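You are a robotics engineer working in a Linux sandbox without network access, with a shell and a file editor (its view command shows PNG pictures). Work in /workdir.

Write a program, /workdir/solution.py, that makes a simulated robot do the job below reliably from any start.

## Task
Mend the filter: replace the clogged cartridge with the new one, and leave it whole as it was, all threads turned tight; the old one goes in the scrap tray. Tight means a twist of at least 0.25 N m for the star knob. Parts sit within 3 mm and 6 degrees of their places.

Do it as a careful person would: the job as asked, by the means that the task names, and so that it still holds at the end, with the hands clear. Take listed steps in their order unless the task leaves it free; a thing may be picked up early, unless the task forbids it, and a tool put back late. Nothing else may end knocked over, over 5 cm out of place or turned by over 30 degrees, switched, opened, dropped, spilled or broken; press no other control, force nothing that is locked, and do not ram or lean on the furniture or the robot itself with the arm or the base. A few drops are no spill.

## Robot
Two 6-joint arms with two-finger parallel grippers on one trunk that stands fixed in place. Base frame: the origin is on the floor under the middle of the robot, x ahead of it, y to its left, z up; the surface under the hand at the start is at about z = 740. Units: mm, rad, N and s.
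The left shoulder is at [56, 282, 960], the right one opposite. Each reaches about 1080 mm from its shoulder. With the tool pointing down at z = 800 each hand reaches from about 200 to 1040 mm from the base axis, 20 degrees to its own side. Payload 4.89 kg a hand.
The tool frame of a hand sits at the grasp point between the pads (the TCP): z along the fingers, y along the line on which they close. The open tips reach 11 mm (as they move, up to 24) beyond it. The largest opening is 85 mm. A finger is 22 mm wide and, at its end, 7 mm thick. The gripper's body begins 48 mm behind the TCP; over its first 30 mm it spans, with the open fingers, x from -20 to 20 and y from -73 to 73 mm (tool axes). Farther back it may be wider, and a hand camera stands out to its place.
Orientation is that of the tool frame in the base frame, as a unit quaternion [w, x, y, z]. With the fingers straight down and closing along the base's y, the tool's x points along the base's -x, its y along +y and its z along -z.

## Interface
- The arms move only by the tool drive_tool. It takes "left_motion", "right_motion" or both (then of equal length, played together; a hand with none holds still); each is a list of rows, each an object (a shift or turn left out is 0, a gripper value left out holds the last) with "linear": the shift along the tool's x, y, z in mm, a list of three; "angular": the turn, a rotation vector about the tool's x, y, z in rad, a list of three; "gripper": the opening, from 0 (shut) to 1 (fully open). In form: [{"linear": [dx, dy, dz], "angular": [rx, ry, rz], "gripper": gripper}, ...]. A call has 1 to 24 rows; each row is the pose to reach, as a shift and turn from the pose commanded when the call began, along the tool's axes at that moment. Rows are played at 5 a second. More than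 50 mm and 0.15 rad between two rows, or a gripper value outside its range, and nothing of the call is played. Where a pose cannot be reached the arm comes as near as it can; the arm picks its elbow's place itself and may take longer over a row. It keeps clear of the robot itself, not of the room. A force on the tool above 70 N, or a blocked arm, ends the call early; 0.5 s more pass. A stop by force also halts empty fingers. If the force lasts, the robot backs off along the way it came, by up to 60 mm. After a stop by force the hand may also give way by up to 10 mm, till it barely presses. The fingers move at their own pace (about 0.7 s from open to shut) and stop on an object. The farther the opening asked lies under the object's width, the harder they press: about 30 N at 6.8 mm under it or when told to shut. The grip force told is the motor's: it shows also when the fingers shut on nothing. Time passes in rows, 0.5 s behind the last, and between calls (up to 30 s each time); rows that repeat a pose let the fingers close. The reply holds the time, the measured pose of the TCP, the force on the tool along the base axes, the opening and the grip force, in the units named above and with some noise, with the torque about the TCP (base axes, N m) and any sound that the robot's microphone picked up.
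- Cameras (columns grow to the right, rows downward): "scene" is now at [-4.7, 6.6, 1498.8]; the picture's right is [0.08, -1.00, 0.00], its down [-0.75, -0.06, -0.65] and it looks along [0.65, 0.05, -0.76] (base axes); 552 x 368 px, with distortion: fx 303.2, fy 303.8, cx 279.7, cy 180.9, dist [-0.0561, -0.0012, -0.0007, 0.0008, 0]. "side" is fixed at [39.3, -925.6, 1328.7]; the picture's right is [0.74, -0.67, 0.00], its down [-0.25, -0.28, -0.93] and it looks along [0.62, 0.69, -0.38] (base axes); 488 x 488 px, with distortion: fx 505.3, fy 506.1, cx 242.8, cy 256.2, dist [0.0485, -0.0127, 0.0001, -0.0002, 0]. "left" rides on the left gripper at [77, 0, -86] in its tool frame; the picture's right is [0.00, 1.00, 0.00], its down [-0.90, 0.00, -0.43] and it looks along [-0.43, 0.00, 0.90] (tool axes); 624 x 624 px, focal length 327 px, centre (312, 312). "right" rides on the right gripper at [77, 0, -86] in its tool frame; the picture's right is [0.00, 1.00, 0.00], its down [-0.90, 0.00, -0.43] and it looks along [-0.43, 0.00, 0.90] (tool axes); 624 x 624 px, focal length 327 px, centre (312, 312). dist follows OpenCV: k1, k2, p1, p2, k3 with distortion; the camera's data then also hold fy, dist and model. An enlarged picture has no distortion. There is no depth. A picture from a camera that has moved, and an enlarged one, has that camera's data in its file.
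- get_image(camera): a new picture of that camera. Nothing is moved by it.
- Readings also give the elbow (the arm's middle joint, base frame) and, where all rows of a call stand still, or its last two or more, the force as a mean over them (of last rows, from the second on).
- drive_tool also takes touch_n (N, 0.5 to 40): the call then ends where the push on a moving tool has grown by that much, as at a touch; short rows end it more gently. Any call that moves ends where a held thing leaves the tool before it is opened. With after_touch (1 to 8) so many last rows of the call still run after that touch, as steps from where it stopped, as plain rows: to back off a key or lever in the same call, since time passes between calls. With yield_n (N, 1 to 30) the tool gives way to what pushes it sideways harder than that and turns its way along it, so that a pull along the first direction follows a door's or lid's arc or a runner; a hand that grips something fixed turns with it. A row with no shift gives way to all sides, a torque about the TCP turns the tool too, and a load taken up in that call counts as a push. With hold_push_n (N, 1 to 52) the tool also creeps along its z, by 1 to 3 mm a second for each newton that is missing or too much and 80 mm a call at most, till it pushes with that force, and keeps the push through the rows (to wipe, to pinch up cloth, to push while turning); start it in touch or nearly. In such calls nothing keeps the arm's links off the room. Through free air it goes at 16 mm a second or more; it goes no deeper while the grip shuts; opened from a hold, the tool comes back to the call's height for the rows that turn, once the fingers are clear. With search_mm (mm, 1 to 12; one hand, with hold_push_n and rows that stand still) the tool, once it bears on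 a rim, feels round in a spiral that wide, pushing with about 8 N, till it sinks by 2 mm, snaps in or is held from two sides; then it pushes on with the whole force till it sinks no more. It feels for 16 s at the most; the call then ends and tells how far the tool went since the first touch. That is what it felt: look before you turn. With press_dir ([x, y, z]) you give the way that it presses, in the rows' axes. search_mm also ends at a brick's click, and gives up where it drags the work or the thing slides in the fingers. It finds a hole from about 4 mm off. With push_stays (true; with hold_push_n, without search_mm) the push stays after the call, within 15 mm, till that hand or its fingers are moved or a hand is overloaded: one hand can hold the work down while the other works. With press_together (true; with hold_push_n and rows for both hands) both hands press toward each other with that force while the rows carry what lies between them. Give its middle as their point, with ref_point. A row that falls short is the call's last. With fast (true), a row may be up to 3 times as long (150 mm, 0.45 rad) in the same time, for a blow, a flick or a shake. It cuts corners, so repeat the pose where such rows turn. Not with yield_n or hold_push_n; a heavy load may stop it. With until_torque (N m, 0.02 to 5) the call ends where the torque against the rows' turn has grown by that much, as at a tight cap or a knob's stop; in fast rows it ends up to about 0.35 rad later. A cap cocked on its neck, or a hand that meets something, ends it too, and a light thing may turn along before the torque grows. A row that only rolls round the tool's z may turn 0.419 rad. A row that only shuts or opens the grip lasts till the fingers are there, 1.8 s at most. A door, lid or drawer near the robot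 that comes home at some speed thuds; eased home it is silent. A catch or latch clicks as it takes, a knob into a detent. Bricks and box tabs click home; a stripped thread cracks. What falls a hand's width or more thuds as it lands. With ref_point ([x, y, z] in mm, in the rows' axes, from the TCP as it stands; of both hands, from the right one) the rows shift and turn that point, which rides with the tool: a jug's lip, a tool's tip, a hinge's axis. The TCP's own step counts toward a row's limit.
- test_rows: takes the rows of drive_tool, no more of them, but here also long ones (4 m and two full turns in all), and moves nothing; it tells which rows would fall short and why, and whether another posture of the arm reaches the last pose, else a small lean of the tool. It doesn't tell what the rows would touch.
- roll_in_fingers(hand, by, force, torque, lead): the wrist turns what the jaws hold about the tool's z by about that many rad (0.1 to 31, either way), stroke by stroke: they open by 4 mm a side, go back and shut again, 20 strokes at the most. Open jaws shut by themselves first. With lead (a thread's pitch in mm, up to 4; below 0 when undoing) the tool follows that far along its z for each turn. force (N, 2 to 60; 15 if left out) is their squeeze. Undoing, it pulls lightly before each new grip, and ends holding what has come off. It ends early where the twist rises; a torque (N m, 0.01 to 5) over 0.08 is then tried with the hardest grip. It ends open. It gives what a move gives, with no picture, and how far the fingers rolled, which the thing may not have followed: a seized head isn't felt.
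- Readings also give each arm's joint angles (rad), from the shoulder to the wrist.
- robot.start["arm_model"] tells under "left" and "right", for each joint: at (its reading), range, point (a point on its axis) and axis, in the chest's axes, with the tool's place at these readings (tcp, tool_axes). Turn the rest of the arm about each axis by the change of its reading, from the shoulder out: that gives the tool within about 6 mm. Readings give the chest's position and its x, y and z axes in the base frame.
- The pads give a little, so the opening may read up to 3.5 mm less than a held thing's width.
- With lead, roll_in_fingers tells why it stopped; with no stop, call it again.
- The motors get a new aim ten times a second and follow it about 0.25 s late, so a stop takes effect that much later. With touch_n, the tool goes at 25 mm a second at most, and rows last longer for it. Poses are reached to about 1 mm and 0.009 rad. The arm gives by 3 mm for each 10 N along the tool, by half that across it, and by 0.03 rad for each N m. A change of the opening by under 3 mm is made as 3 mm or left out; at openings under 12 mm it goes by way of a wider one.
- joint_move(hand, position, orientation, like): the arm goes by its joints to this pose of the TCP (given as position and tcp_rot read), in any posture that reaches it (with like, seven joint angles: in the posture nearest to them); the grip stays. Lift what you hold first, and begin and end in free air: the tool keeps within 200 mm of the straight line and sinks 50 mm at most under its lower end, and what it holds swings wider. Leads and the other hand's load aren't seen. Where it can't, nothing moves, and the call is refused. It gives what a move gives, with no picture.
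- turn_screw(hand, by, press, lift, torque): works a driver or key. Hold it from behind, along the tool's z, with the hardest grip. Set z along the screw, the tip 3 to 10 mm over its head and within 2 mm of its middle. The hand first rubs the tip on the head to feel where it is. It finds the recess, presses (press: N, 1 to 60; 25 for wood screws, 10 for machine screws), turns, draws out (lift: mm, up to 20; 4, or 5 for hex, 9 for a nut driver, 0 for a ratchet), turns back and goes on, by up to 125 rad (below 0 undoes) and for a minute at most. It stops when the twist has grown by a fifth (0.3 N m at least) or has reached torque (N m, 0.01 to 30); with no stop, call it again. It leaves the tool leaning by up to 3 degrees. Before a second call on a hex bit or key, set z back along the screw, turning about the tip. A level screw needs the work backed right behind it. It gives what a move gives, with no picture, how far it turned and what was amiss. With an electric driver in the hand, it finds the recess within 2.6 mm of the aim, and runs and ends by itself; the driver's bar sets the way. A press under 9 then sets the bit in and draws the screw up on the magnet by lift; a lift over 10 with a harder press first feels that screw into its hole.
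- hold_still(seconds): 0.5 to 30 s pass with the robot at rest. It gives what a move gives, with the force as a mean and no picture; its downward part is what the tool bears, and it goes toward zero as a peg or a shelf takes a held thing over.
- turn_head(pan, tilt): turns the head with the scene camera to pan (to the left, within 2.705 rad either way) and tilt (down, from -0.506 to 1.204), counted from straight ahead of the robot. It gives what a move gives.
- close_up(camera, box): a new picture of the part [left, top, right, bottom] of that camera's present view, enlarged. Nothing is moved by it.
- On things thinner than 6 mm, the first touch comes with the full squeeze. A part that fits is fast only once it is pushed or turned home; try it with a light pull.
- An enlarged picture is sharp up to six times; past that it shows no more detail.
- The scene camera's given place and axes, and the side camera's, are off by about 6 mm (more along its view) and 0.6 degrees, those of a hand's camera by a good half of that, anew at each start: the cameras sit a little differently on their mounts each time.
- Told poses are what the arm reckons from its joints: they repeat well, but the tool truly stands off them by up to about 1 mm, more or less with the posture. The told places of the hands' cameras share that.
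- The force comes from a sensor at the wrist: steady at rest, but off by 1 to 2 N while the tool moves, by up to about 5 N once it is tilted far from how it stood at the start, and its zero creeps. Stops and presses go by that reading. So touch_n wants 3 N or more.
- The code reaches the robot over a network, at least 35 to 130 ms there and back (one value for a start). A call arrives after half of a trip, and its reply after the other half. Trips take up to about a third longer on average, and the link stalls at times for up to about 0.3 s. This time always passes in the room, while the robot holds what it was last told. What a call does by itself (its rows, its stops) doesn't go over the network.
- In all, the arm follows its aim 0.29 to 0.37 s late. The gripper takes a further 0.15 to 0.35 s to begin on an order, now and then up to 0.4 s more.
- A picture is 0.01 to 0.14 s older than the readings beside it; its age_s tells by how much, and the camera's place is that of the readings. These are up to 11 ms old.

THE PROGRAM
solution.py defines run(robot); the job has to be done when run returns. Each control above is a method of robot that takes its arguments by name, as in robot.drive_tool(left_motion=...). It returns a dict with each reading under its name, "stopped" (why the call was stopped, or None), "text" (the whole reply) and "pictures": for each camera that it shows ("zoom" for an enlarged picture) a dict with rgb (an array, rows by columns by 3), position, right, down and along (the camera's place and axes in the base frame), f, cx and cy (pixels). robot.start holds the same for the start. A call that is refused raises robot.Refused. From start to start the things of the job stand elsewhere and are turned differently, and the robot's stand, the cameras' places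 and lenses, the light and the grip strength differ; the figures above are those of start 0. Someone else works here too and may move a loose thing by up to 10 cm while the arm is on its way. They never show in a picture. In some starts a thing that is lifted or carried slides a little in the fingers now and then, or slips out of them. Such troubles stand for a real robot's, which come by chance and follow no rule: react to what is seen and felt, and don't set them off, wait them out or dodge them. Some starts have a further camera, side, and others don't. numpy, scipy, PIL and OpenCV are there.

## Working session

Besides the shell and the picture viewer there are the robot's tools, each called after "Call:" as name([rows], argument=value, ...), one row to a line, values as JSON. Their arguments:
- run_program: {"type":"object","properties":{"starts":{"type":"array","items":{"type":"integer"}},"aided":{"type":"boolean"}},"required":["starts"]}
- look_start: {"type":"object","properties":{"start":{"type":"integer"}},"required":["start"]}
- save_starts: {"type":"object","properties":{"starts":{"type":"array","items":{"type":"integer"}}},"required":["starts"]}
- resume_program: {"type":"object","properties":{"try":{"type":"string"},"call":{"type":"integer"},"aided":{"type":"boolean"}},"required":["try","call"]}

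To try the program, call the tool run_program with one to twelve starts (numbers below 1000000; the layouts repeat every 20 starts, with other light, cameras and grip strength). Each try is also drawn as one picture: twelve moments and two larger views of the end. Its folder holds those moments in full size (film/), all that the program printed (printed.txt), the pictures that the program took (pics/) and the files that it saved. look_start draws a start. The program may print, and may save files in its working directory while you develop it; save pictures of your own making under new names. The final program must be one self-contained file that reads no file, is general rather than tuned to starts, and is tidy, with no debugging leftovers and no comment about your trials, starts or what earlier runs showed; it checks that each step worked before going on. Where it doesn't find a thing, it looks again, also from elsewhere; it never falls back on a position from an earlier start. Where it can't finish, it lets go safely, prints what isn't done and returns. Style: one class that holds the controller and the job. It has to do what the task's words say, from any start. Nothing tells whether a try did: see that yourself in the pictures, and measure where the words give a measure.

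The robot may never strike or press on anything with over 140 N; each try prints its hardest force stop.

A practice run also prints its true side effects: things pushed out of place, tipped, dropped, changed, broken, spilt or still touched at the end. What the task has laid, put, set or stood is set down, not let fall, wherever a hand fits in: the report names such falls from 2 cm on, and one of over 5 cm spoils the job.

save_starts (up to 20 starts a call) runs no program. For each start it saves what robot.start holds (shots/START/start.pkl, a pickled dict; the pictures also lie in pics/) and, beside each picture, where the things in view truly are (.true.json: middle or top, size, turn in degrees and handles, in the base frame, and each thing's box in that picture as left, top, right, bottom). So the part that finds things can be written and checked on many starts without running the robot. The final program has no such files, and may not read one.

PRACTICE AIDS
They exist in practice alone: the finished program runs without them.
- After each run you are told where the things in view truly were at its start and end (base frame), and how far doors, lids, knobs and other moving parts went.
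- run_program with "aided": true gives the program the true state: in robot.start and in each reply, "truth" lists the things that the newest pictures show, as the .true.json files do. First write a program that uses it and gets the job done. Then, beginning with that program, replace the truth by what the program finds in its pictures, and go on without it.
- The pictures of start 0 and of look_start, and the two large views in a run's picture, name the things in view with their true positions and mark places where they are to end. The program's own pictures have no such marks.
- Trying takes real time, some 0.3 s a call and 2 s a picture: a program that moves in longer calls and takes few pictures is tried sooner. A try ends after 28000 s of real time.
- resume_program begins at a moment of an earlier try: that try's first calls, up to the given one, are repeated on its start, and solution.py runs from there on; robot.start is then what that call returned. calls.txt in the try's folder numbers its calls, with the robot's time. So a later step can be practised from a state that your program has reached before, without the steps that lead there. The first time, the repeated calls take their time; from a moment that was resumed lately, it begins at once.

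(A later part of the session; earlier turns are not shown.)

```bash
cd /workdir; sed -n 481,1100p dev/main.py
```

```text
            self.lose(part)
            raise RuntimeError(f'the fingers met something at the {part.name}')
        self.grasp = np.linalg.inv(self.tool()) @ part.pose
        self.grasp[1, 3] -= carry(self.grasp, part.shape.middle)[1]
        if part is self.knob and self.on_rod(part) and lean(part.pose) < 0.1:
            self.unscrew()
        else:
            self.open_to(part.width - 9)
        if abs(self.reading('gripper_width') - part.width) > 4.5:
            self.open_to(opening)
            self.lose(part)
            raise RuntimeError(f'the jaws did not close on the {part.name}')
        self.held = part
        self.draw_off_rod()
        return goal, tilt

    def draw_off_rod(self):
        foot = (self.tool() @ self.grasp)[:3, 3]
        needed = self.table + ROD_TIP + 10 - foot[2]
        if apart(foot, self.seat(self.held)) < 15 and needed > 0:
            self.move(UP * needed, 12.0)

    def set_down(self, part, where, tilt):
        tilt = self.stance()[4] if tilt is None else tilt
        stance = self.placing(self.hand, part, self.grasp, where, tilt, self.stance()[3])
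        if stance is None:
            raise RuntimeError(f'there is no room to set the {part.name} down')
        self.travel(stance + RAISE * 40)
        self.shift(UP * (stance[2] + 10 - self.stance()[2]), 5.0, touch_n=6)
        for force in (4, 8):
            touched = self.shift(UP * (stance[2] - 8 - self.stance()[2]), 2.0, touch_n=force)
            if self.stance()[2] < stance[2] + 2:
                break
        if not touched or self.stance()[2] > stance[2] + 12:
            self.spoiled_spots.append((*stance[:2], 0, 0, 0, 10, self.table))
            if where == 'tray':
                self.lose(self.tray)
            raise RuntimeError(f'the {part.name} did not meet the {where} at its height')
        self.let_go()
        rest = stance[2] - tool_pose(stance)[2, 3] + (tool_pose(stance) @ self.grasp)[2, 3]
        part.pose[2, 3] = rest

    def put_on_rod(self, part):
        """Lines the held part up over the rod by sight, and slides it down by touch."""
        stance = self.placing(self.hand, part, self.grasp, 'rod', upright_tilt(self.grasp), self.stance()[3])
        if stance is None:
            raise RuntimeError(f'the {part.name} cannot be brought over the rod')
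        tip, seat = self.table + ROD_TIP, self.seat(part)
        self.travel(stance + RAISE * (tip + 14 - seat[2]))
        self.line_up(part, tip + 6)
        if part is self.knob:
            return self.screw_on()
        if self.lower_foot(tip - 14, 2.0, 12):
            self.feel_for_hole()
        if self.lower_foot(seat[2] + 8, 5.0, 15):
            self.feel_for_hole()
            self.lower_foot(seat[2] + 8, 3.0, 20)
        for force in (8, 16):
            self.lower_foot(seat[2] - 6, 2.0, force)
            if self.foot()[2] < seat[2] + 1.5:
                break
        if self.foot()[2] > seat[2] + 5:
            raise RuntimeError(f'the {part.name} sticks on the rod')
        self.let_go()
        part.pose = frame(seat)

    def line_up(self, part, height):
        """Measures how the part lies in the jaws, and brings it upright over the rod with its foot at this height."""
        for _ in range(3):
            tool = self.tool()
            view = self.close_up(carry(tool @ self.grasp, part.shape.middle), part.shape.size + 8)
            guesses = [frame(UP * -slide) @ tool @ self.grasp for slide in (0, 4)]
            pose = best_fit(part, guesses, [view], (2, 0.4, 2, 0.01, 0.04, 0.5), 5.0, turn(UP * heading(tool)))
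            if pose is None:
                raise RuntimeError(f'the {part.name} cannot be made out between the jaws')
            self.grasp = np.linalg.inv(tool) @ pose
            goal = np.append(self.seat(part)[:2], height)
            if apart(carry(pose, part.shape.middle), goal) < 0.7 and abs(pose[2, 3] - height) < 2 and lean(pose) < 0.02:
                return
            stance = self.stance()
            stance[4] += upright_tilt(self.grasp) - np.arcsin(tool[2, 0] * -1)
            self.follow([stance])
            self.move(goal + part.shape.middle - carry(self.tool() @ self.grasp, part.shape.middle), 5.0)

    def foot(self):
        return (self.tool() @ self.grasp)[:3, 3]

    def lower_foot(self, height, step, force):
        drop = self.foot()[2] - height
        return drop > 0 and self.shift(-UP * drop, step, touch_n=force)

    def feel_for_hole(self):
        down = self.tool()[:3, :3].T @ -UP
        self.drive([np.zeros(6)] * 3, hold_push_n=10, search_mm=4, press_dir=down.tolist())
        self.aim[self.hand] = self.tool()
        self.check_hold()

    def let_go(self):
        part, self.held = self.held, None
        part.pose = self.tool() @ self.grasp
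        self.open_to(part.width + 16)
        self.clear()

    def lose(self, part):
        if part.pose is not None:
            part.last_seen, part.pose = middle(part), None

    # The star knob

    def unscrew(self):
        start = self.tool()[2, 3]
        for _ in range(6):
            self.roll(by=-31, lead=-PITCH)
            if self.reading('grasp_force') > 3:
                return
        self.lose(self.knob)
        raise RuntimeError(f'the star knob does not come off; the hand rose by {self.tool()[2, 3] - start:.0f} mm')

    def screw_on(self):
        """Starts the knob on its thread with one long turn under a light push, then rolls it home."""
        knob, seat, tip = self.knob, self.seat(self.knob), self.table + ROD_TIP
        self.lower_foot(tip - 10, 2.0, 8)
        if self.foot()[2] > tip - 1.5:
            self.feel_for_hole()
        start = self.stance()
        end = self.arm(self.hand, start).bearing - 2.5
        turns = np.linspace(0, end - start[3], int((start[3] - end) / 0.13) + 2)[1:]
        for some in np.array_split(turns, len(turns) // 22 + 1):
            height = self.stance()[2]
            self.follow([[*(seat + turn(UP * angle) @ (start[:3] - seat))[:2], height, start[3] + angle, start[4]]
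                         for angle in some], hold_push_n=4)
        knob.pose, self.held = self.tool() @ self.grasp, None
        self.open_to(knob.width + 16)
        self.follow([[*seat[:2], knob.pose[2, 3] + knob.grip + 8, end, 0.0]])
        for _ in range(6):
            stop = self.roll(by=31, lead=PITCH, torque=TORQUE)
            if stop:
                break
        self.open_to(knob.width + 16)
        knob.pose = frame(seat)
        self.clear()
        if 'rose to the torque' not in (stop or ''):
            self.lose(knob)
            raise RuntimeError('the star knob does not come tight')

    def roll(self, **options):
        stop = self.call('roll_in_fingers', hand=self.hand, force=20, **options)['stopped']
        self.aim[self.hand] = self.tool()
        return stop

    # Planning

    def seat(self, part):
        return np.append(self.bases[self.hand][:2, 3], self.table + part.seat)

    def on_rod(self, part):
        return bool(self.bases) and apart(middle(part), self.base()[:3, 3]) < 8

    def base(self):
        return self.bases.get(self.hand, next(iter(self.bases.values())))

    def obstacles(self, slack=0.0, target=None):
        """Prisms over all that is known to stand on the bench; those apart from the work are grown by the slack."""
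        prisms = [(0, 0, 0, 0, 0, 0, self.table)]
        if self.bases:
            x, y, yaw = *self.base()[:2, 3], heading(self.base())
            prisms += [(x, y, a, b, yaw, slack, self.table + top) for a, b, top in ((42, 62, 11), (37, 37, 50), (12, 63, 37))]
            prisms += [(x, y, 0, 0, 0, 4, self.table + ROD_TIP)]
        if self.tray.pose is not None:
            walls = [(x, 0, 2, 75) for x in (-58, 58)] + [(0, y, 60, 2) for y in (-73, 73)]
            prisms += [(*carry(self.tray.pose, (x, y, 0))[:2], a, b, heading(self.tray.pose), slack, self.table + top)
                       for x, y, a, b, top in [(*wall, 30) for wall in walls] + [(0, 0, 58, 73, 4)]]
        for part in self.parts:
            if part.pose is not None and part is not self.held and part is not target:
                grow = 0.0 if self.on_rod(part) else slack
                prisms += [(*disc[:5], disc[5] + grow, disc[6]) for disc in discs(part)]
        return np.array(prisms, float)

    def headroom(self, points, prisms, margin, gap, wall_margin):
        """How far points must go up to pass, by the gap, over all that lies within the margin beside them."""
        prisms = prisms[gaps(points.mean(0), prisms) < 400]
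        floor = np.where(gaps(points, prisms) < margin, prisms[:, 6], self.table).max(1, initial=self.table)
        cells = np.clip(np.rint((points[:, :2] - CELLS[0, 0]) / CELL).astype(int), 0, np.subtract(self.room.shape, 1))
        floor[self.room[tuple(cells.T)] < wall_margin] = self.table + TALL
        return np.max(floor + gap - points[:, 2])

    def rise(self, stance, opening, margin, gap, prisms=None, hand=None):
        """How far a stance must go up for the hand, its wrist and its load to be clear."""
        points = [hand_points(stance, opening), self.arm(hand or self.hand, stance).points]
        if self.held and prisms is None:
            shape = self.held.shape
            points.append(carry(tool_pose(stance) @ self.grasp, np.vstack([skin(shape), skin(shape, -2) * [0.3, 0.3, 1]]) + shape.middle))
        prisms = self.obstacles() if prisms is None else prisms
        return self.headroom(np.vstack(points), prisms, margin, gap, 4 + margin / 3)

    def arm(self, hand, stance):
        """Which way the arm points at a stance, how far it is stretched, and points about its wrist joints."""
        side, shoulder, fingers = SIDES[hand], self.shoulder[hand], orient(*stance[3:])[:, 2]
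        wrist = stance[:3] - 242 * fingers
        x, y = (wrist - shoulder)[:2]
        bearing = np.arctan2(y, x) + side * np.arcsin(134 / max(np.hypot(x, y), 134))
        across = np.array([-np.sin(bearing), np.cos(bearing), 0])
        ahead = np.cross(fingers, across)
        joint = wrist - 100 * ahead / np.linalg.norm(ahead)
        forearm = joint + side * 134 * across
        ball = 45.0 * np.array(list(product((-1, 0, 1), (-1, 0, 1), (-1, 0)))) * [1, 1, 1.3]
        stretch = np.linalg.norm(forearm - shoulder)
        return Record(bearing=bearing, stretch=stretch, points=np.vstack([centre + ball for centre in (wrist, joint, forearm)]),
                      reaches=300 < stretch < 806 and abs(stance[3] - bearing) < 2.65 and joint[0] > 170)

    def clears(self, hand, stance, opening, prisms, lift):
        """Whether the hand is free and within reach at a stance, and up to a lift over it."""
        return (all(self.arm(hand, stance + RAISE * height).reaches for height in (0, lift))
                and self.rise(stance, opening, 3.0, 1.2, prisms, hand) <= 0)

    def plan(self, part, where):
        """The easiest grip that takes a part from where it is to its goal, or else to the bench."""
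        if where == 'tray' and self.tray.pose is None:
            self.find(self.tray)
        if part.two_way and part.pose[2, 2] < 0:
            part.pose = part.pose @ frame(UP * part.shape.height, turn([np.pi, 0, 0]))
        options = sorted(self.grips(part), key=lambda option: option[0])
        goals = ['bench'] if where == 'bench' or lean(part.pose) > 0.1 else [where, 'bench']
        for goal, (slack, play) in product(goals, ((8.0, 16), (0.0, 10))):
            prisms, opening = self.obstacles(slack, part), min(part.width + play + (part is self.bowl) * slack, 85)
            for _, hand, stance, tilt in options:
                if part is self.knob and stance[4] and lean(part.pose) < 0.1 and (goal == 'rod' or self.on_rod(part)):
                    continue
                stance = self.seat_grip(hand, part, stance.copy(), tilt, opening, prisms)
                if stance is None:
                    continue
                grasp = np.linalg.inv(tool_pose(stance)) @ part.pose
                if self.placing(hand, part, grasp, goal, tilt, stance[3]) is not None:
                    return hand, stance, opening, goal, tilt
        self.lose(part)
        raise RuntimeError(f'no hand can get at the {part.name}')

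    def grips(self, part):
        """Yields (cost, hand, stance, tilt for setting down) for the ways to take a part across its axis."""
        point, axis, slope = carry(part.pose, UP * part.grip), part.pose[:3, 2], lean(part.pose)
        tipping = np.arctan2(part.shape.walls[0].min(), 0.6 * part.shape.height)
        for hand in SIDES:
            bearing = self.arm(hand, np.append(point, (0, 0))).bearing
            yaws = bearing + np.linspace(-2.6, 2.6, 21)
            if np.sin(slope) > 0.1:
                yaws = bearing + wrap(np.arctan2(axis[1], axis[0]) + np.array([0, np.pi]) - bearing)
            for yaw, tilt in product(yaws, TILTS):
                axes = orient(yaw, tilt)
                stance = np.append(point - 8 * axes[:, 2], (yaw, tilt))
                upright = upright_tilt(frame(axes=axes.T) @ part.pose) if slope > 0.1 else tilt
                way = np.sign(upright - tilt)
                ends = [(upright, 0)]
                if slope > 0.1:
                    ends += [(upright - way * 0.7 * tipping, 3), (tilt + way * np.pi / 2, 6) if slope > 2.4 else (tilt, 9)]
                cost = (tilt ** 2 + 0.3 * (tilt < 0) + 0.15 * abs(yaw - bearing) + 0.4 * (hand != self.hand)
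                        + max(0.0, self.arm(hand, stance + RAISE * 100).stretch - 740) / 100)
                yield from ((cost + extra + end ** 2, hand, stance, end) for end, extra in ends if -1.15 < end < 1.0)

    def seat_grip(self, hand, part, stance, tilt, opening, prisms):
        """Draws a grip back until the hand is clear both here and when setting down; None if too little is held."""
        own, inverse = np.array(discs(part)), np.linalg.inv
        lift = self.table + ROD_TIP + 20 - part.pose[2, 3] if self.on_rod(part) else 45.0
        if not self.arm(hand, stance + RAISE * lift).reaches:
            return None
        later = np.array([0, 0, 0, stance[3], tilt])
        for _ in range(1 + (tilt != stance[4])):
            rings = carry(tool_pose(later) @ inverse(tool_pose(stance)) @ part.pose, part.shape.rings)
            under = rings[..., 2].min() + 1.8 - hand_points(later, part.width)[:, 2].min()
            stance[:3] += max(under, 0) * orient(*stance[3:]) @ orient(*later[3:]).T @ UP
            stance[2] += max(0, self.rise(stance, part.width, 3.0, 1.8, prisms, hand),
                             self.rise(stance, opening, 3.0, 1.8, np.vstack([prisms, own]), hand))
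        levels = np.arange(*part.band, 0.5) + 0.25
        x, _, z = carry(inverse(tool_pose(stance)) @ part.pose, np.outer(levels, UP)).T
        tip = finger_reach(part.width)
        contact = 0.5 * np.sum((abs(x) < 11) & (z < tip) & (z > tip - 38))
        return stance if contact >= min(0.5 * (part.band[1] - part.band[0]), 18) else None

    def placing(self, hand, part, grasp, where, tilt, yaw):
< truncated lines 279-341 >
...     if lean(pose) < 0.1:
            pose = frame(carry(pose, part.shape.middle) - part.shape.middle, turn(UP * heading(pose)))
        over = carry(pose, part.shape.rings)[..., 2].min() - self.table
        return frame(-UP * over) @ pose if over < 2 else pose

    def visit(self, point, offset, options, count):
        """Stands the hand so that a point lies at an offset in the tool frame, for up to so many (yaw, tilt)."""
        bearing = self.arm(self.hand, np.append(point, (0, 0))).bearing
        for yaw, tilt in options:
            stance = np.append(point - orient(bearing + yaw, tilt) @ offset, (bearing + yaw, tilt))
            needed = max(0.0, self.rise(stance, 85, 20.0, 20.0))
            if count and needed < 70 and self.arm(self.hand, stance + RAISE * needed).reaches:
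                self.travel(stance + RAISE * needed)
                count -= 1
                yield

    def overview(self, spot):
        """A wide picture from high over a spot, which also adds to the map of the bench."""
        self.open_to(85)
        options = [(0, 0.0), (0, 0.2), (0, 0.4), (0, 0.6), (0, 0.8), (0, -0.4)]
        for _ in self.visit(np.append(spot[:2], self.table), (20, 0, 360), options, 1):
            self.overviews.append(self.picture(self.hand))
            self.chart()
            return [self.overviews[-1]]
        return []

    def chart(self):
        """Maps the bare mat. Behind the bench's front edge, all that is neither mat nor known counts as tall."""
        points, mat = np.insert(CELLS, 2, self.table, -1), np.zeros(CELLS.shape[:2], bool)
        for view in self.overviews:
            view.pose = view.told @ self.mount[view.camera]
            mat |= sample(cv2.medianBlur(coloured(view, ['mat']), 5), project(view, points)) > 0.9
        mat |= gaps(CELLS, self.obstacles()).min(-1) < 6
        square = np.ones((9, 9), np.uint8)
        other = cv2.morphologyEx(np.uint8(~mat), cv2.MORPH_OPEN, square)
        tall = other & np.maximum.accumulate(1 - other, 0)
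        self.room = CELL * cv2.distanceTransform(1 - tall, cv2.DIST_L2, 5)
        self.margin = CELL * cv2.distanceTransform(1 - other, cv2.DIST_L2, 5)

    def blobs(self, part, view, height):
        """Spots on the bench where a picture shows a patch of a thing's colour and size that nothing known explains."""
        mask, mat = coloured(view, part.colours), coloured(view, ['mat'])
        known = [carry(other.pose, other.shape.rings) for other in [*self.parts, self.tray] if other.pose is not None]
        if self.bases:
            known.append(carry(self.base(), solid(BASE).rings))
        if view.camera != 'scene':
            known += [carry(self.tool(), block) for block in hand_blocks(85)[:7]]
        for points in known:
            blot(mask, project(view, points), 3)
        middles = np.insert(CELLS, 2, self.table + height + part.shape.middle[2], -1)
        spots = middles[sample(cv2.blur(mask, (7, 7)), project(view, middles)) > 0.3][:30000]
        if not len(spots):
            return []
        shell = skin(part.shape, 0.4 * min(part.shape.radius, 30) + 2)
        scores = (cover(view, mask, skin(part.shape, -2.0), spots) - cover(view, mask, shell, spots)) \
            * np.minimum(cover(view, mat, shell, spots) / 0.3, 1)
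        return [spots[index] for index in peaks(scores - 0.1, spots, 3, 80.0)]

    def leads(self, part, height=0.0):
        """Yields spots that are worth a close look for a thing, from ever more places."""
        if part.last_seen is not None:
            for view in self.overview(part.last_seen):
                yield from self.blobs(part, view, height)
            yield part.last_seen
        for hand in SIDES:
            self.use(hand)
        self.park()
        self.call('turn_head', pan=0.0, tilt=0.8)
        yield from self.blobs(part, self.picture('scene'), height)
        yield from (pose[:3, 3] for pose in [*list(self.bases.values())[:1], self.tray.pose] if pose is not None)
        for y, x in product((-450, -150, 150, 450), (500, 800)):
            self.use('left' if y > 0 else 'right')
            for view in self.overview((x, y)):
                yield from self.blobs(part, view, height)

    def find(self, part):
        """Searches for a thing whose place isn't known."""
        self.lose(part)
        tried = []
        for spot in self.leads(part):
            if all(apart(spot, other) > 30 for other in tried):
                tried.append(spot)
                part.pose = self.inspect(part, spot)
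                if part.pose is not None:
                    return self.chart()
        raise RuntimeError(f'the {part.name} cannot be found')

    def inspect(self, part, spot):
        """Looks at a spot from three sides for a thing that may lie any way up, on the bench or on something."""
        if apart(spot, self.shoulder[self.hand]) > 860:
            self.use(min(SIDES, key=lambda hand: apart(spot, self.shoulder[hand])))
        self.open_to(85)
        point = np.append(spot[:2], self.table + 50)
        options = [(0, 0.5), (1.3, 0.4), (-1.3, 0.4), (0.7, 0.55), (-0.7, 0.55), (0, 0.0), (0.4, 0.8), (-0.4, 0.8)]
        views = [self.close_up(point, 140) for _ in self.visit(point, (40, 0, 200), options, 3)]
        if len(views) < 2:
            return None
        guesses = self.guesses(part, views, spot)
        spread = (8, 8, 0.5, 0.01, 0.01, 0.3) if part is self.tray else (6, 6, 6, 0.3, 0.3, 0.3)
        pose = best_fit(part, guesses, views, spread, max(4.0, 0.15 * part.shape.size))
        if pose is None or any(np.linalg.norm(carry(pose, part.shape.middle) - middle(other)) < 9 for other in self.parts
                               if other.pose is not None and other is not self.bowl and part is not self.bowl):
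            return None
        return self.settled(part, pose)

    def guesses(self, part, views, spot):
        """Rough poses near a spot at which a thing would cover its colour in all the pictures."""
        shape, masks = part.shape, [coloured(view, part.colours) for view in views]
        step, core = max(3.0, shape.size / 10), min(shape.radius, 0.8 * shape.size)
        across, heights = np.arange(-100, 100, step), np.arange(4, ROD_TIP + 20, step)
        turns = [turn(UP * yaw) for yaw in np.arange(0, np.pi, 0.25)]
        if part is self.tray:
            heights = [shape.middle[2]]
        else:
            slopes = (0.5, 1.0, np.pi / 2) if part.two_way else (0.5, 1.0, np.pi / 2, 2.1, 2.6)
            turns = [np.eye(3), turn([np.pi, 0, 0])] + [turn(UP * yaw) @ turn([0, slope, 0])
                                                        for slope in slopes for yaw in ANGLES[::12]]
        grid = np.stack(np.meshgrid(spot[0] + across, spot[1] + across, self.table + np.array(heights), indexing='ij'), -1)
        contrast = np.zeros(grid.shape[:-1])
        for view, mask in zip(views, masks):
            blur = 0.5 * core * view.focal / np.linalg.norm(view.pose[:3, 3] - grid.mean((0, 1, 2)))
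            patch = cv2.GaussianBlur(mask, (0, 0), blur) - 0.7 * cv2.GaussianBlur(mask, (0, 0), 3 * blur)
            contrast += sample(patch, project(view, grid))
        best = np.argsort(-contrast.ravel())[:20000]
        middles, prisms = grid.reshape(-1, 3)[best], self.obstacles()
        inside = (gaps(middles, prisms) < 0) & (middles[:, 2:] < prisms[:, 6]) & (prisms[:, 6] != self.table + ROD_TIP)
        middles = middles[~inside.any(1)][:600]
        inner, shell = skin(shape, -2.0), skin(shape, 4.0)
        scores = np.array([sum(cover(view, mask, inner @ axes.T, middles) - cover(view, mask, shell @ axes.T, middles)
                               for view, mask in zip(views, masks)) for axes in turns])
        poses = [frame(middles[index] - axes @ shape.middle, axes) for axes, index in zip(turns, scores.argmax(1))]
        poses = [poses[index] for index in {0, *np.argsort(-scores.max(1))[:7]}]
        if part is not self.tray and apart(spot, self.seat(part)) < 100:
            poses.append(frame(self.seat(part)))
        return poses

    def measure_filter(self, spot):
        """Fits the whole filter, and with it the place of this hand's camera, in views from several sides."""
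        near = [blob for view in self.overview(spot) for blob in self.blobs_of_bowl(view) if apart(blob, spot) < 70]
        if not near:
            return
        shape, view = whole_filter(0.0), self.overviews[-1]
        guesses = [frame((*near[0][:2], self.table), turn(UP * yaw)) for yaw in np.arange(-1.5, 1.5, 0.3)]
        pose, edges, _ = max((fit(shape, guess, [view], (8, 8, 2, 0.002, 0.002, 0.3), 10.0) for guess in guesses),
                             key=lambda result: result[1])
        kept = dict(self.bases)
        self.stand_filter(pose)
        top = pose[:3, 3] + UP * shape.height
        close = [(0, 0.0), (1.5, 0.0), (-1.5, 0.0), (0.9, 0.3), (-0.9, 0.3), (0, 0.3), (0.5, 0.6), (-0.5, 0.6)]
        views = [self.close_up(carry(pose, shape.middle), 105) for offset, options, count in (
            ((0, 0, 45), close, 3), ((-35, 0, 60), [(0.5, 0.6), (-0.5, 0.6), (0, 0.6), (0, 0.8)], 2))
            for _ in self.visit(top, offset, options, count)]
        spread, loose = (6, 6, 0.7, 0.002, 0.002, 0.2), (4, 4, 4, 0.007, 0.007, 0.007)
        pose[2, 3] = TABLE
        results = [(*fit(whole_filter(spin), pose, views, spread, 9.0, camera_spread=loose), spin) for spin in (0.0, 0.35, -0.35)]
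        pose, edges, mount, spin = max(results, key=lambda result: result[1])
        if len(views) < 3 or edges < 0.4:
            self.bases = kept
            for part in [] if kept else self.parts:
                part.pose = None
            return
        self.mount[self.hand] = self.mount[self.hand] @ mount
        self.stand_filter(pose)

    def blobs_of_bowl(self, view):
        if self.bases:
            return [middle(self.bowl)]
        return self.blobs(self.bowl, view, self.bowl.seat)

    def stand_filter(self, pose):
        self.bases[self.hand] = frame(pose[:3, 3], turn(UP * heading(pose)))
        self.table = pose[2, 3]
        for part in [*self.stack, self.old]:
            part.pose = frame(self.seat(part))
        self.chart()

    # Moving

    def call(self, control, **arguments):
        try:
            reply = getattr(self.robot, control)(**arguments)
        except self.robot.Refused as refusal:
            raise RuntimeError(f'{control} was refused: {refusal}') from refusal
        self.readings.update(reply)
        return reply

    def reading(self, name, hand=None):
        return self.readings[f'{hand or self.hand}_{name}']

    def tool(self, hand=None):
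        w, *vector = self.reading('tcp_rot', hand)
        return frame(self.reading('position', hand), Rotation.from_quat([*vector, w]).as_matrix())

    def stance(self):
        """The stance last commanded; the joints tell which way round the wrist is wound."""
        aim, joints = self.aim[self.hand], self.reading('joint angles')
        wound = SIDES[self.hand] * (joints[6] - joints[0])
        return np.append(aim[:3, 3], (wound + wrap(heading(aim) - wound), np.arctan2(-aim[2, 0], -aim[2, 2])))

    def use(self, hand):
        """Makes this the working hand, with the other one out of its way."""
        self.hand = 'left' if hand == 'right' else 'right'
        self.park()
        self.hand = hand
        if hand in self.bases:
            self.table = self.bases[hand][2, 3]

    def park(self):
        side = SIDES[self.hand]
        rest = np.array([420, side * 620, 1150, side * 0.4, 0.0])
        if np.linalg.norm(rest[:3] - self.stance()[:3]) > 20:
            self.travel(rest)

    def open_to(self, width):
        width = min(width, 85.0)
        if abs(self.reading('gripper_width') - width) > 2:
            self.call('drive_tool', **{f'{self.hand}_motion': [{'gripper': width / 85}]})

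    def drive(self, rows, **options):
        motion = [{'linear': row[:3].tolist(), 'angular': row[3:].tolist()} for row in rows]
        return self.call('drive_tool', **{f'{self.hand}_motion': motion}, **options)['stopped']

    def check_hold(self, stop=None):
        part = self.held
        if part and (self.reading('gripper_width') < part.width - 5.5 or 'left the tool' in (stop or '')):
            part.pose, self.held = self.tool() @ self.grasp, None
            self.lose(part)
            self.open_to(part.width + 16)
            self.call('hold_still', seconds=2)
            self.clear()
            raise RuntimeError(f'the {part.name} slipped out of the jaws')

    def follow(self, stances, **options):
        """Drives the working hand through stances; returns why it stopped early, or None."""
        for first in range(0, len(stances), 22):
            poses = [tool_pose(np.asarray(stance, float)) for stance in stances[first:first + 22]]
            stop = self.drive([difference(self.aim[self.hand], pose) for pose in poses], **options)
            error = difference(poses[-1], self.tool())
            short = np.linalg.norm(error[:3]) > 6 or np.linalg.norm(error[3:]) > 0.06
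            trust = 1.0 if stop or short or 'hold_push_n' in options else 0.0 if options else 0.3
            self.aim[self.hand] = poses[-1] @ frame(trust * error[:3], turn(trust * error[3:]))
            self.check_hold(stop)
            if stop or short:
                return stop or 'the arm fell short'
        return None

    def shift(self, by, step=25.0, **options):
        start, count = self.stance(), int(np.linalg.norm(by) / step) + 1
        return self.follow(np.linspace(start, start + np.append(by, (0, 0)), count + 1)[1:], **options)

    def move(self, by, step=25.0):
        stop = self.shift(by, step)
        if stop:
            raise RuntimeError(stop)

    def clear(self):
        """Lifts the hand straight up from whatever stands around it."""
        needed = self.rise(self.stance(), self.reading('gripper_width'), 20.0, 25.0)
        if needed > 1:
            self.move(UP * needed)

    def travel(self, goal):
        """Goes to a stance on the shortest way that passes over everything in between."""
        start, opening = self.stance(), self.reading('gripper_width')
        count = int(max(apart(start, goal) / 25, np.linalg.norm((goal - start)[3:]) / 0.1)) + 1
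        path = np.linspace(start, goal, count + 1)
        heights = np.array([stance[2] + max(0.0, self.rise(stance, opening, 20.0, 14.0)) for stance in path])
        for _ in range(count ** 2):
            heights[1:-1] = np.maximum(heights[1:-1], (heights[:-2] + heights[2:]) / 2)
        path[:, 2] = heights
        corners = [start] * 1 + list(path) + [goal]
        stances = [stance for a, b in zip(corners, corners[1:]) if np.linalg.norm(b - a) > 1e-3
                   for stance in np.linspace(a, b, int(np.linalg.norm((b - a)[:3]) / 36) + 2)[1:]]
        stop = self.follow(stances)
        if stop:
            raise RuntimeError(stop)


def run(robot):
    FilterMender(robot).mend()
```

```bash
cd /workdir; cat dev/debug.py dev/build.sh dev/x_survey.py dev/tv.py
```

```text
# ---- development wrapper ----
import sys, time, traceback
np.set_printoptions(precision=2, suppress=True, linewidth=220)
LOG = open('log.txt', 'w')
def log(*a): print(*a, file=LOG, flush=True)
_fit, _best = fit, best_fit
FITS = []
def fit(*a, **k):
    r = _fit(*a, **k); FITS.append(r); return r
def best_fit(part, poses, views, *a, **k):
    del FITS[:]; t = time.process_time(); r = _best(part, poses, views, *a, **k)
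    b = max(FITS, key=lambda f: f[1]) if r is None else [f for f in FITS if f[0] is r][0]
    fill = np.mean([cover(v, coloured(v, part.colours), skin(part.shape, -2.0) @ b[0][:3, :3].T, carry(b[0], [part.shape.middle])) for v in views])
    c = carry(b[0], part.shape.middle); T = ME.truth.get(part.name)
    log('    fit', part.name, len(views), 'OK' if r is not None else 'NONE', 'edges %.2f fill %.2f' % (b[1], fill), c, 'lean %.3f' % lean(b[0]),
        *(['err', c - T['centre'], 'tilt', T['tilt']] if T else []), 'n', ME.n, 'cpu %.1f' % (time.process_time() - t))
    return r
class Dev(FilterMender):
    truth = {}; n = 0
    def __init__(s, robot):
        global ME; ME = s
        s.truth = {t['name']: t for t in robot.start.get('truth') or []}
        super().__init__(robot)
    def call(s, control, **k):
        rep = super().call(control, **k); s.n += 1
        for t in rep.get('truth') or []: s.truth[t['name']] = t
        extra = rep['text'].split('head pan')[1][24:].replace('\n', ';')[:200] if 'head pan' in rep['text'] else ''
        if rep.get('stopped') or control == 'roll_in_fingers' or 'sound' in extra or 'short' in extra or 'reach' in extra or 'search_mm' in k:
            log('    call', s.n, control, {a: b for a, b in k.items() if 'motion' not in a and a != 'press_dir'}, 't', rep.get('t'), np.array(s.reading('position')), 'F', s.reading('contact_force'), 'w', s.reading('gripper_width'), extra)
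        return rep
    def stand_filter(s, pose):
        super().stand_filter(pose); T = s.truth.get('filter bowl')
        log('  filter', s.hand, pose[:3, 3], 'yaw %.3f' % heading(pose), 'err', pose[:2, 3] - T['centre'][:2] if T else '', 'edges', [round(f[1], 2) for f in FITS[-3:]], 'mount', difference(np.eye(4), s.mount[s.hand]) * [1, 1, 1, 1e3, 1e3, 1e3], 'n', s.n)
def _wrap(name, show=False):
    def f(s, *a, **k):
        d = [getattr(x, 'name', x) for x in a]
        if not show: log(' ' * (name != 'bring') + name, *d, 't', s.readings['t'], 'n', s.n, s.hand)
        t = time.process_time()
        try: r = getattr(FilterMender, name)(s, *a, **k)
        except RuntimeError as e:
            if not getattr(e, 'told', 0): log('  FAIL', name, e, 'n', s.n); e.told = 1
            raise
        if show: log('  ' + name, *d, '->', r, 'cpu %.1f' % (time.process_time() - t))
        return r
    setattr(Dev, name, f)
for _n in ('bring', 'find', 'inspect', 'recover', 'set_down', 'put_on_rod', 'feel_for_hole'): _wrap(_n)
for _n in ('plan',): _wrap(_n, True)
def run(robot):
    m = Dev(robot)
    try: experiment(m)
    except Exception as e:
        log(traceback.format_exc()); print('EXC', repr(e)[:200])
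    log('END t', m.readings['t'], 'calls', m.n, 'cpu %.0f' % time.process_time())
    cv2.imwrite('map.png', np.uint8(np.clip(m.room * 3 + 60 * (m.room > 0), 0, 255))[::-1, ::-1])
def experiment(m): m.mend()
#!/bin/bash
cd /workdir/dev
if [ "$1" = final ]; then cp main.py ../solution.py; else cat main.py debug.py $1 > ../solution.py; fi
python3 -m py_compile ../solution.py && rm -rf ../__pycache__
def experiment(m):
    m.survey()
    for part,where in ((m.knob,'bench'),(m.new,'bench')): m.plan(part,where)
import json,sys; sys.path.insert(0,'/workdir/dev')
from core import *
from PIL import Image
np.set_printoptions(precision=2,suppress=True,linewidth=200)
def load(path,mount=np.eye(4)):
    j=json.load(open(path.replace('.png','.json'))); rgb=np.array(Image.open(path).convert('RGB'))
    A=Rotation.from_matrix(np.array([j['right'],j['down'],j['along']]).T).as_matrix()
    return Record(pose=frame(j['position'],A)@mount,focal=j['f'],centre=np.array([j['cx'],j['cy']]),rgb=rgb,log=np.log(rgb.astype(np.float32)+15),blurred={})
def draw(v,items,scale=1.5,crop=False):
    im=cv2.resize(v.rgb,None,fx=scale,fy=scale,interpolation=cv2.INTER_CUBIC); U=[]
    for shape,pose in items:
        P,_=outline(shape,carry(np.linalg.inv(pose),v.pose[:3,3]))
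        for u in project(v,carry(pose,P))*scale-0.5:
            if abs(u).max()<1e4: cv2.circle(im,(int(u[0]*16),int(u[1]*16)),18,(255,0,255),-1,cv2.LINE_AA,4); U.append(u)
    if crop and U:
        U=np.array(U); c=(U.min(0)+U.max(0))/2; r=int((U.max(0)-U.min(0)).max()*0.65)+5
        im=cv2.resize(cv2.getRectSubPix(im,(2*r,2*r),tuple(c)),(crop,crop),interpolation=cv2.INTER_AREA if 2*r>crop else cv2.INTER_CUBIC)
    return im
def tile(ims,cols,out='/workdir/pics/m.png'):
    ims=list(ims)+[np.zeros_like(ims[0])]*(-len(ims)%cols)
    Image.fromarray(np.vstack([np.hstack(ims[i:i+cols]) for i in range(0,len(ims),cols)])).save(out)
```

```bash
cd /workdir; sed -n 757,825p dev/main.py
```

```text
    def placing(self, hand, part, grasp, where, tilt, yaw):
        """The stance that rests a part, held like this and at this tilt, at its goal; None if there is none."""
        prisms = self.obstacles(0.0, part)
        if where == 'rod':
            spots, lift = [self.seat(part)], ROD_TIP + 20 - part.seat
        elif where == 'tray':
            spots, lift = [self.tray.pose[:3, 3] + UP * 4], 50.0
        else:
            spots, lift = self.free_spots(part, prisms), 45.0
        roomy = self.obstacles(8.0, part)
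        for room, spot in product((roomy, prisms), spots):
            bearing = self.arm(hand, np.append(spot, (0, 0))).bearing
            wish = bearing + 1.8 if where == 'rod' and part is self.knob else (yaw + bearing) / 2
            for option in sorted(bearing + np.linspace(-2.4, 2.4, 13), key=lambda option: abs(option - wish)):
                hang = frame(axes=orient(option, tilt)) @ grasp
                low = np.append(carry(hang, part.shape.middle)[:2], carry(hang, part.shape.rings)[..., 2].min())
                stance = np.append(spot - low, (option, tilt))
                if self.clears(hand, stance, min(part.width + 16, 85), room, lift):
                    return stance
        return None

    def free_spots(self, part, prisms):
        """Places on the mat with room all round, those close in front of the filter first."""
        cells, centre = CELLS[::4, ::4].reshape(-1, 2), self.base()[:2, 3]
        space = np.minimum(gaps(cells, np.vstack([prisms, *self.spoiled_spots])).min(1), self.margin[::4, ::4].ravel() - 40)
        merit = (1000 - np.linalg.norm(cells - centre, axis=1) - 0.6 * np.maximum(cells[:, 0] - centre[0] + 120, 0)
                 - 4 * np.maximum(part.shape.radius + 85 - space, 0)) * (space > part.shape.radius + 25)
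        return [np.append(cells[index], self.table) for index in peaks(merit, cells, 6, 70.0)]

    # Seeing

    def view(self, camera, picture):
        axes = Rotation.from_matrix(np.column_stack([picture[key] for key in ('right', 'down', 'along')])).as_matrix()
        told, rgb = frame(picture['position'], axes), np.asarray(picture['rgb'])
        return Record(camera=camera, told=told, pose=told @ self.mount[camera], focal=picture['f'],
                      centre=np.array([picture['cx'], picture['cy']]), log=np.log(rgb.astype(np.float32) + 15),
                      tone=tones(rgb) - self.tint[camera], blurred={})

    def picture(self, camera, box=None):
        box = [0, 0, *self.first[camera]['rgb'].shape[1::-1]] if box is None else box
        return self.view(camera, self.call('close_up', camera=camera, box=[int(edge) for edge in box])['pictures']['zoom'])

    def close_up(self, point, radius):
        """The working hand's picture of a ball about a point."""
        first = self.first[self.hand]
        x, y, z = carry(np.linalg.inv(self.tool() @ self.lens[self.hand] @ self.mount[self.hand]), point)
        size, scale = min(first['rgb'].shape[:2]), first['f'] / max(z, 40.0)
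        half = int(np.clip(1.15 * radius * scale, size / 12, size / 2))
        u, v = np.clip([first['cx'] + x * scale, first['cy'] + y * scale], half, size - half).astype(int)
        return self.picture(self.hand, [u - half, v - half, u + half, v + half])

    def look(self, part):
        """Checks from where the hand is that a thing is about where it should be, and measures it anew."""
        view = self.close_up(middle(part), part.shape.size + 10)
        pose = best_fit(part, [part.pose], [view], (3, 3, 1.5 if self.on_rod(part) else 0.5, 0.01, 0.01, 0.3))
        if pose is not None:
            part.pose = self.settled(part, pose)
        return pose is not None

    def settled(self, part, pose):
        """Squares up a measured pose that is all but upright, and rests it on the bench if it is all but there."""
        if part.two_way and pose[2, 2] < 0:
            pose = pose @ frame(UP * part.shape.height, turn([np.pi, 0, 0]))
        if lean(pose) < 0.1:
            pose = frame(carry(pose, part.shape.middle) - part.shape.middle, turn(UP * heading(pose)))
        over = carry(pose, part.shape.rings)[..., 2].min() - self.table
        return frame(-UP * over) @ pose if over < 2 else pose
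```

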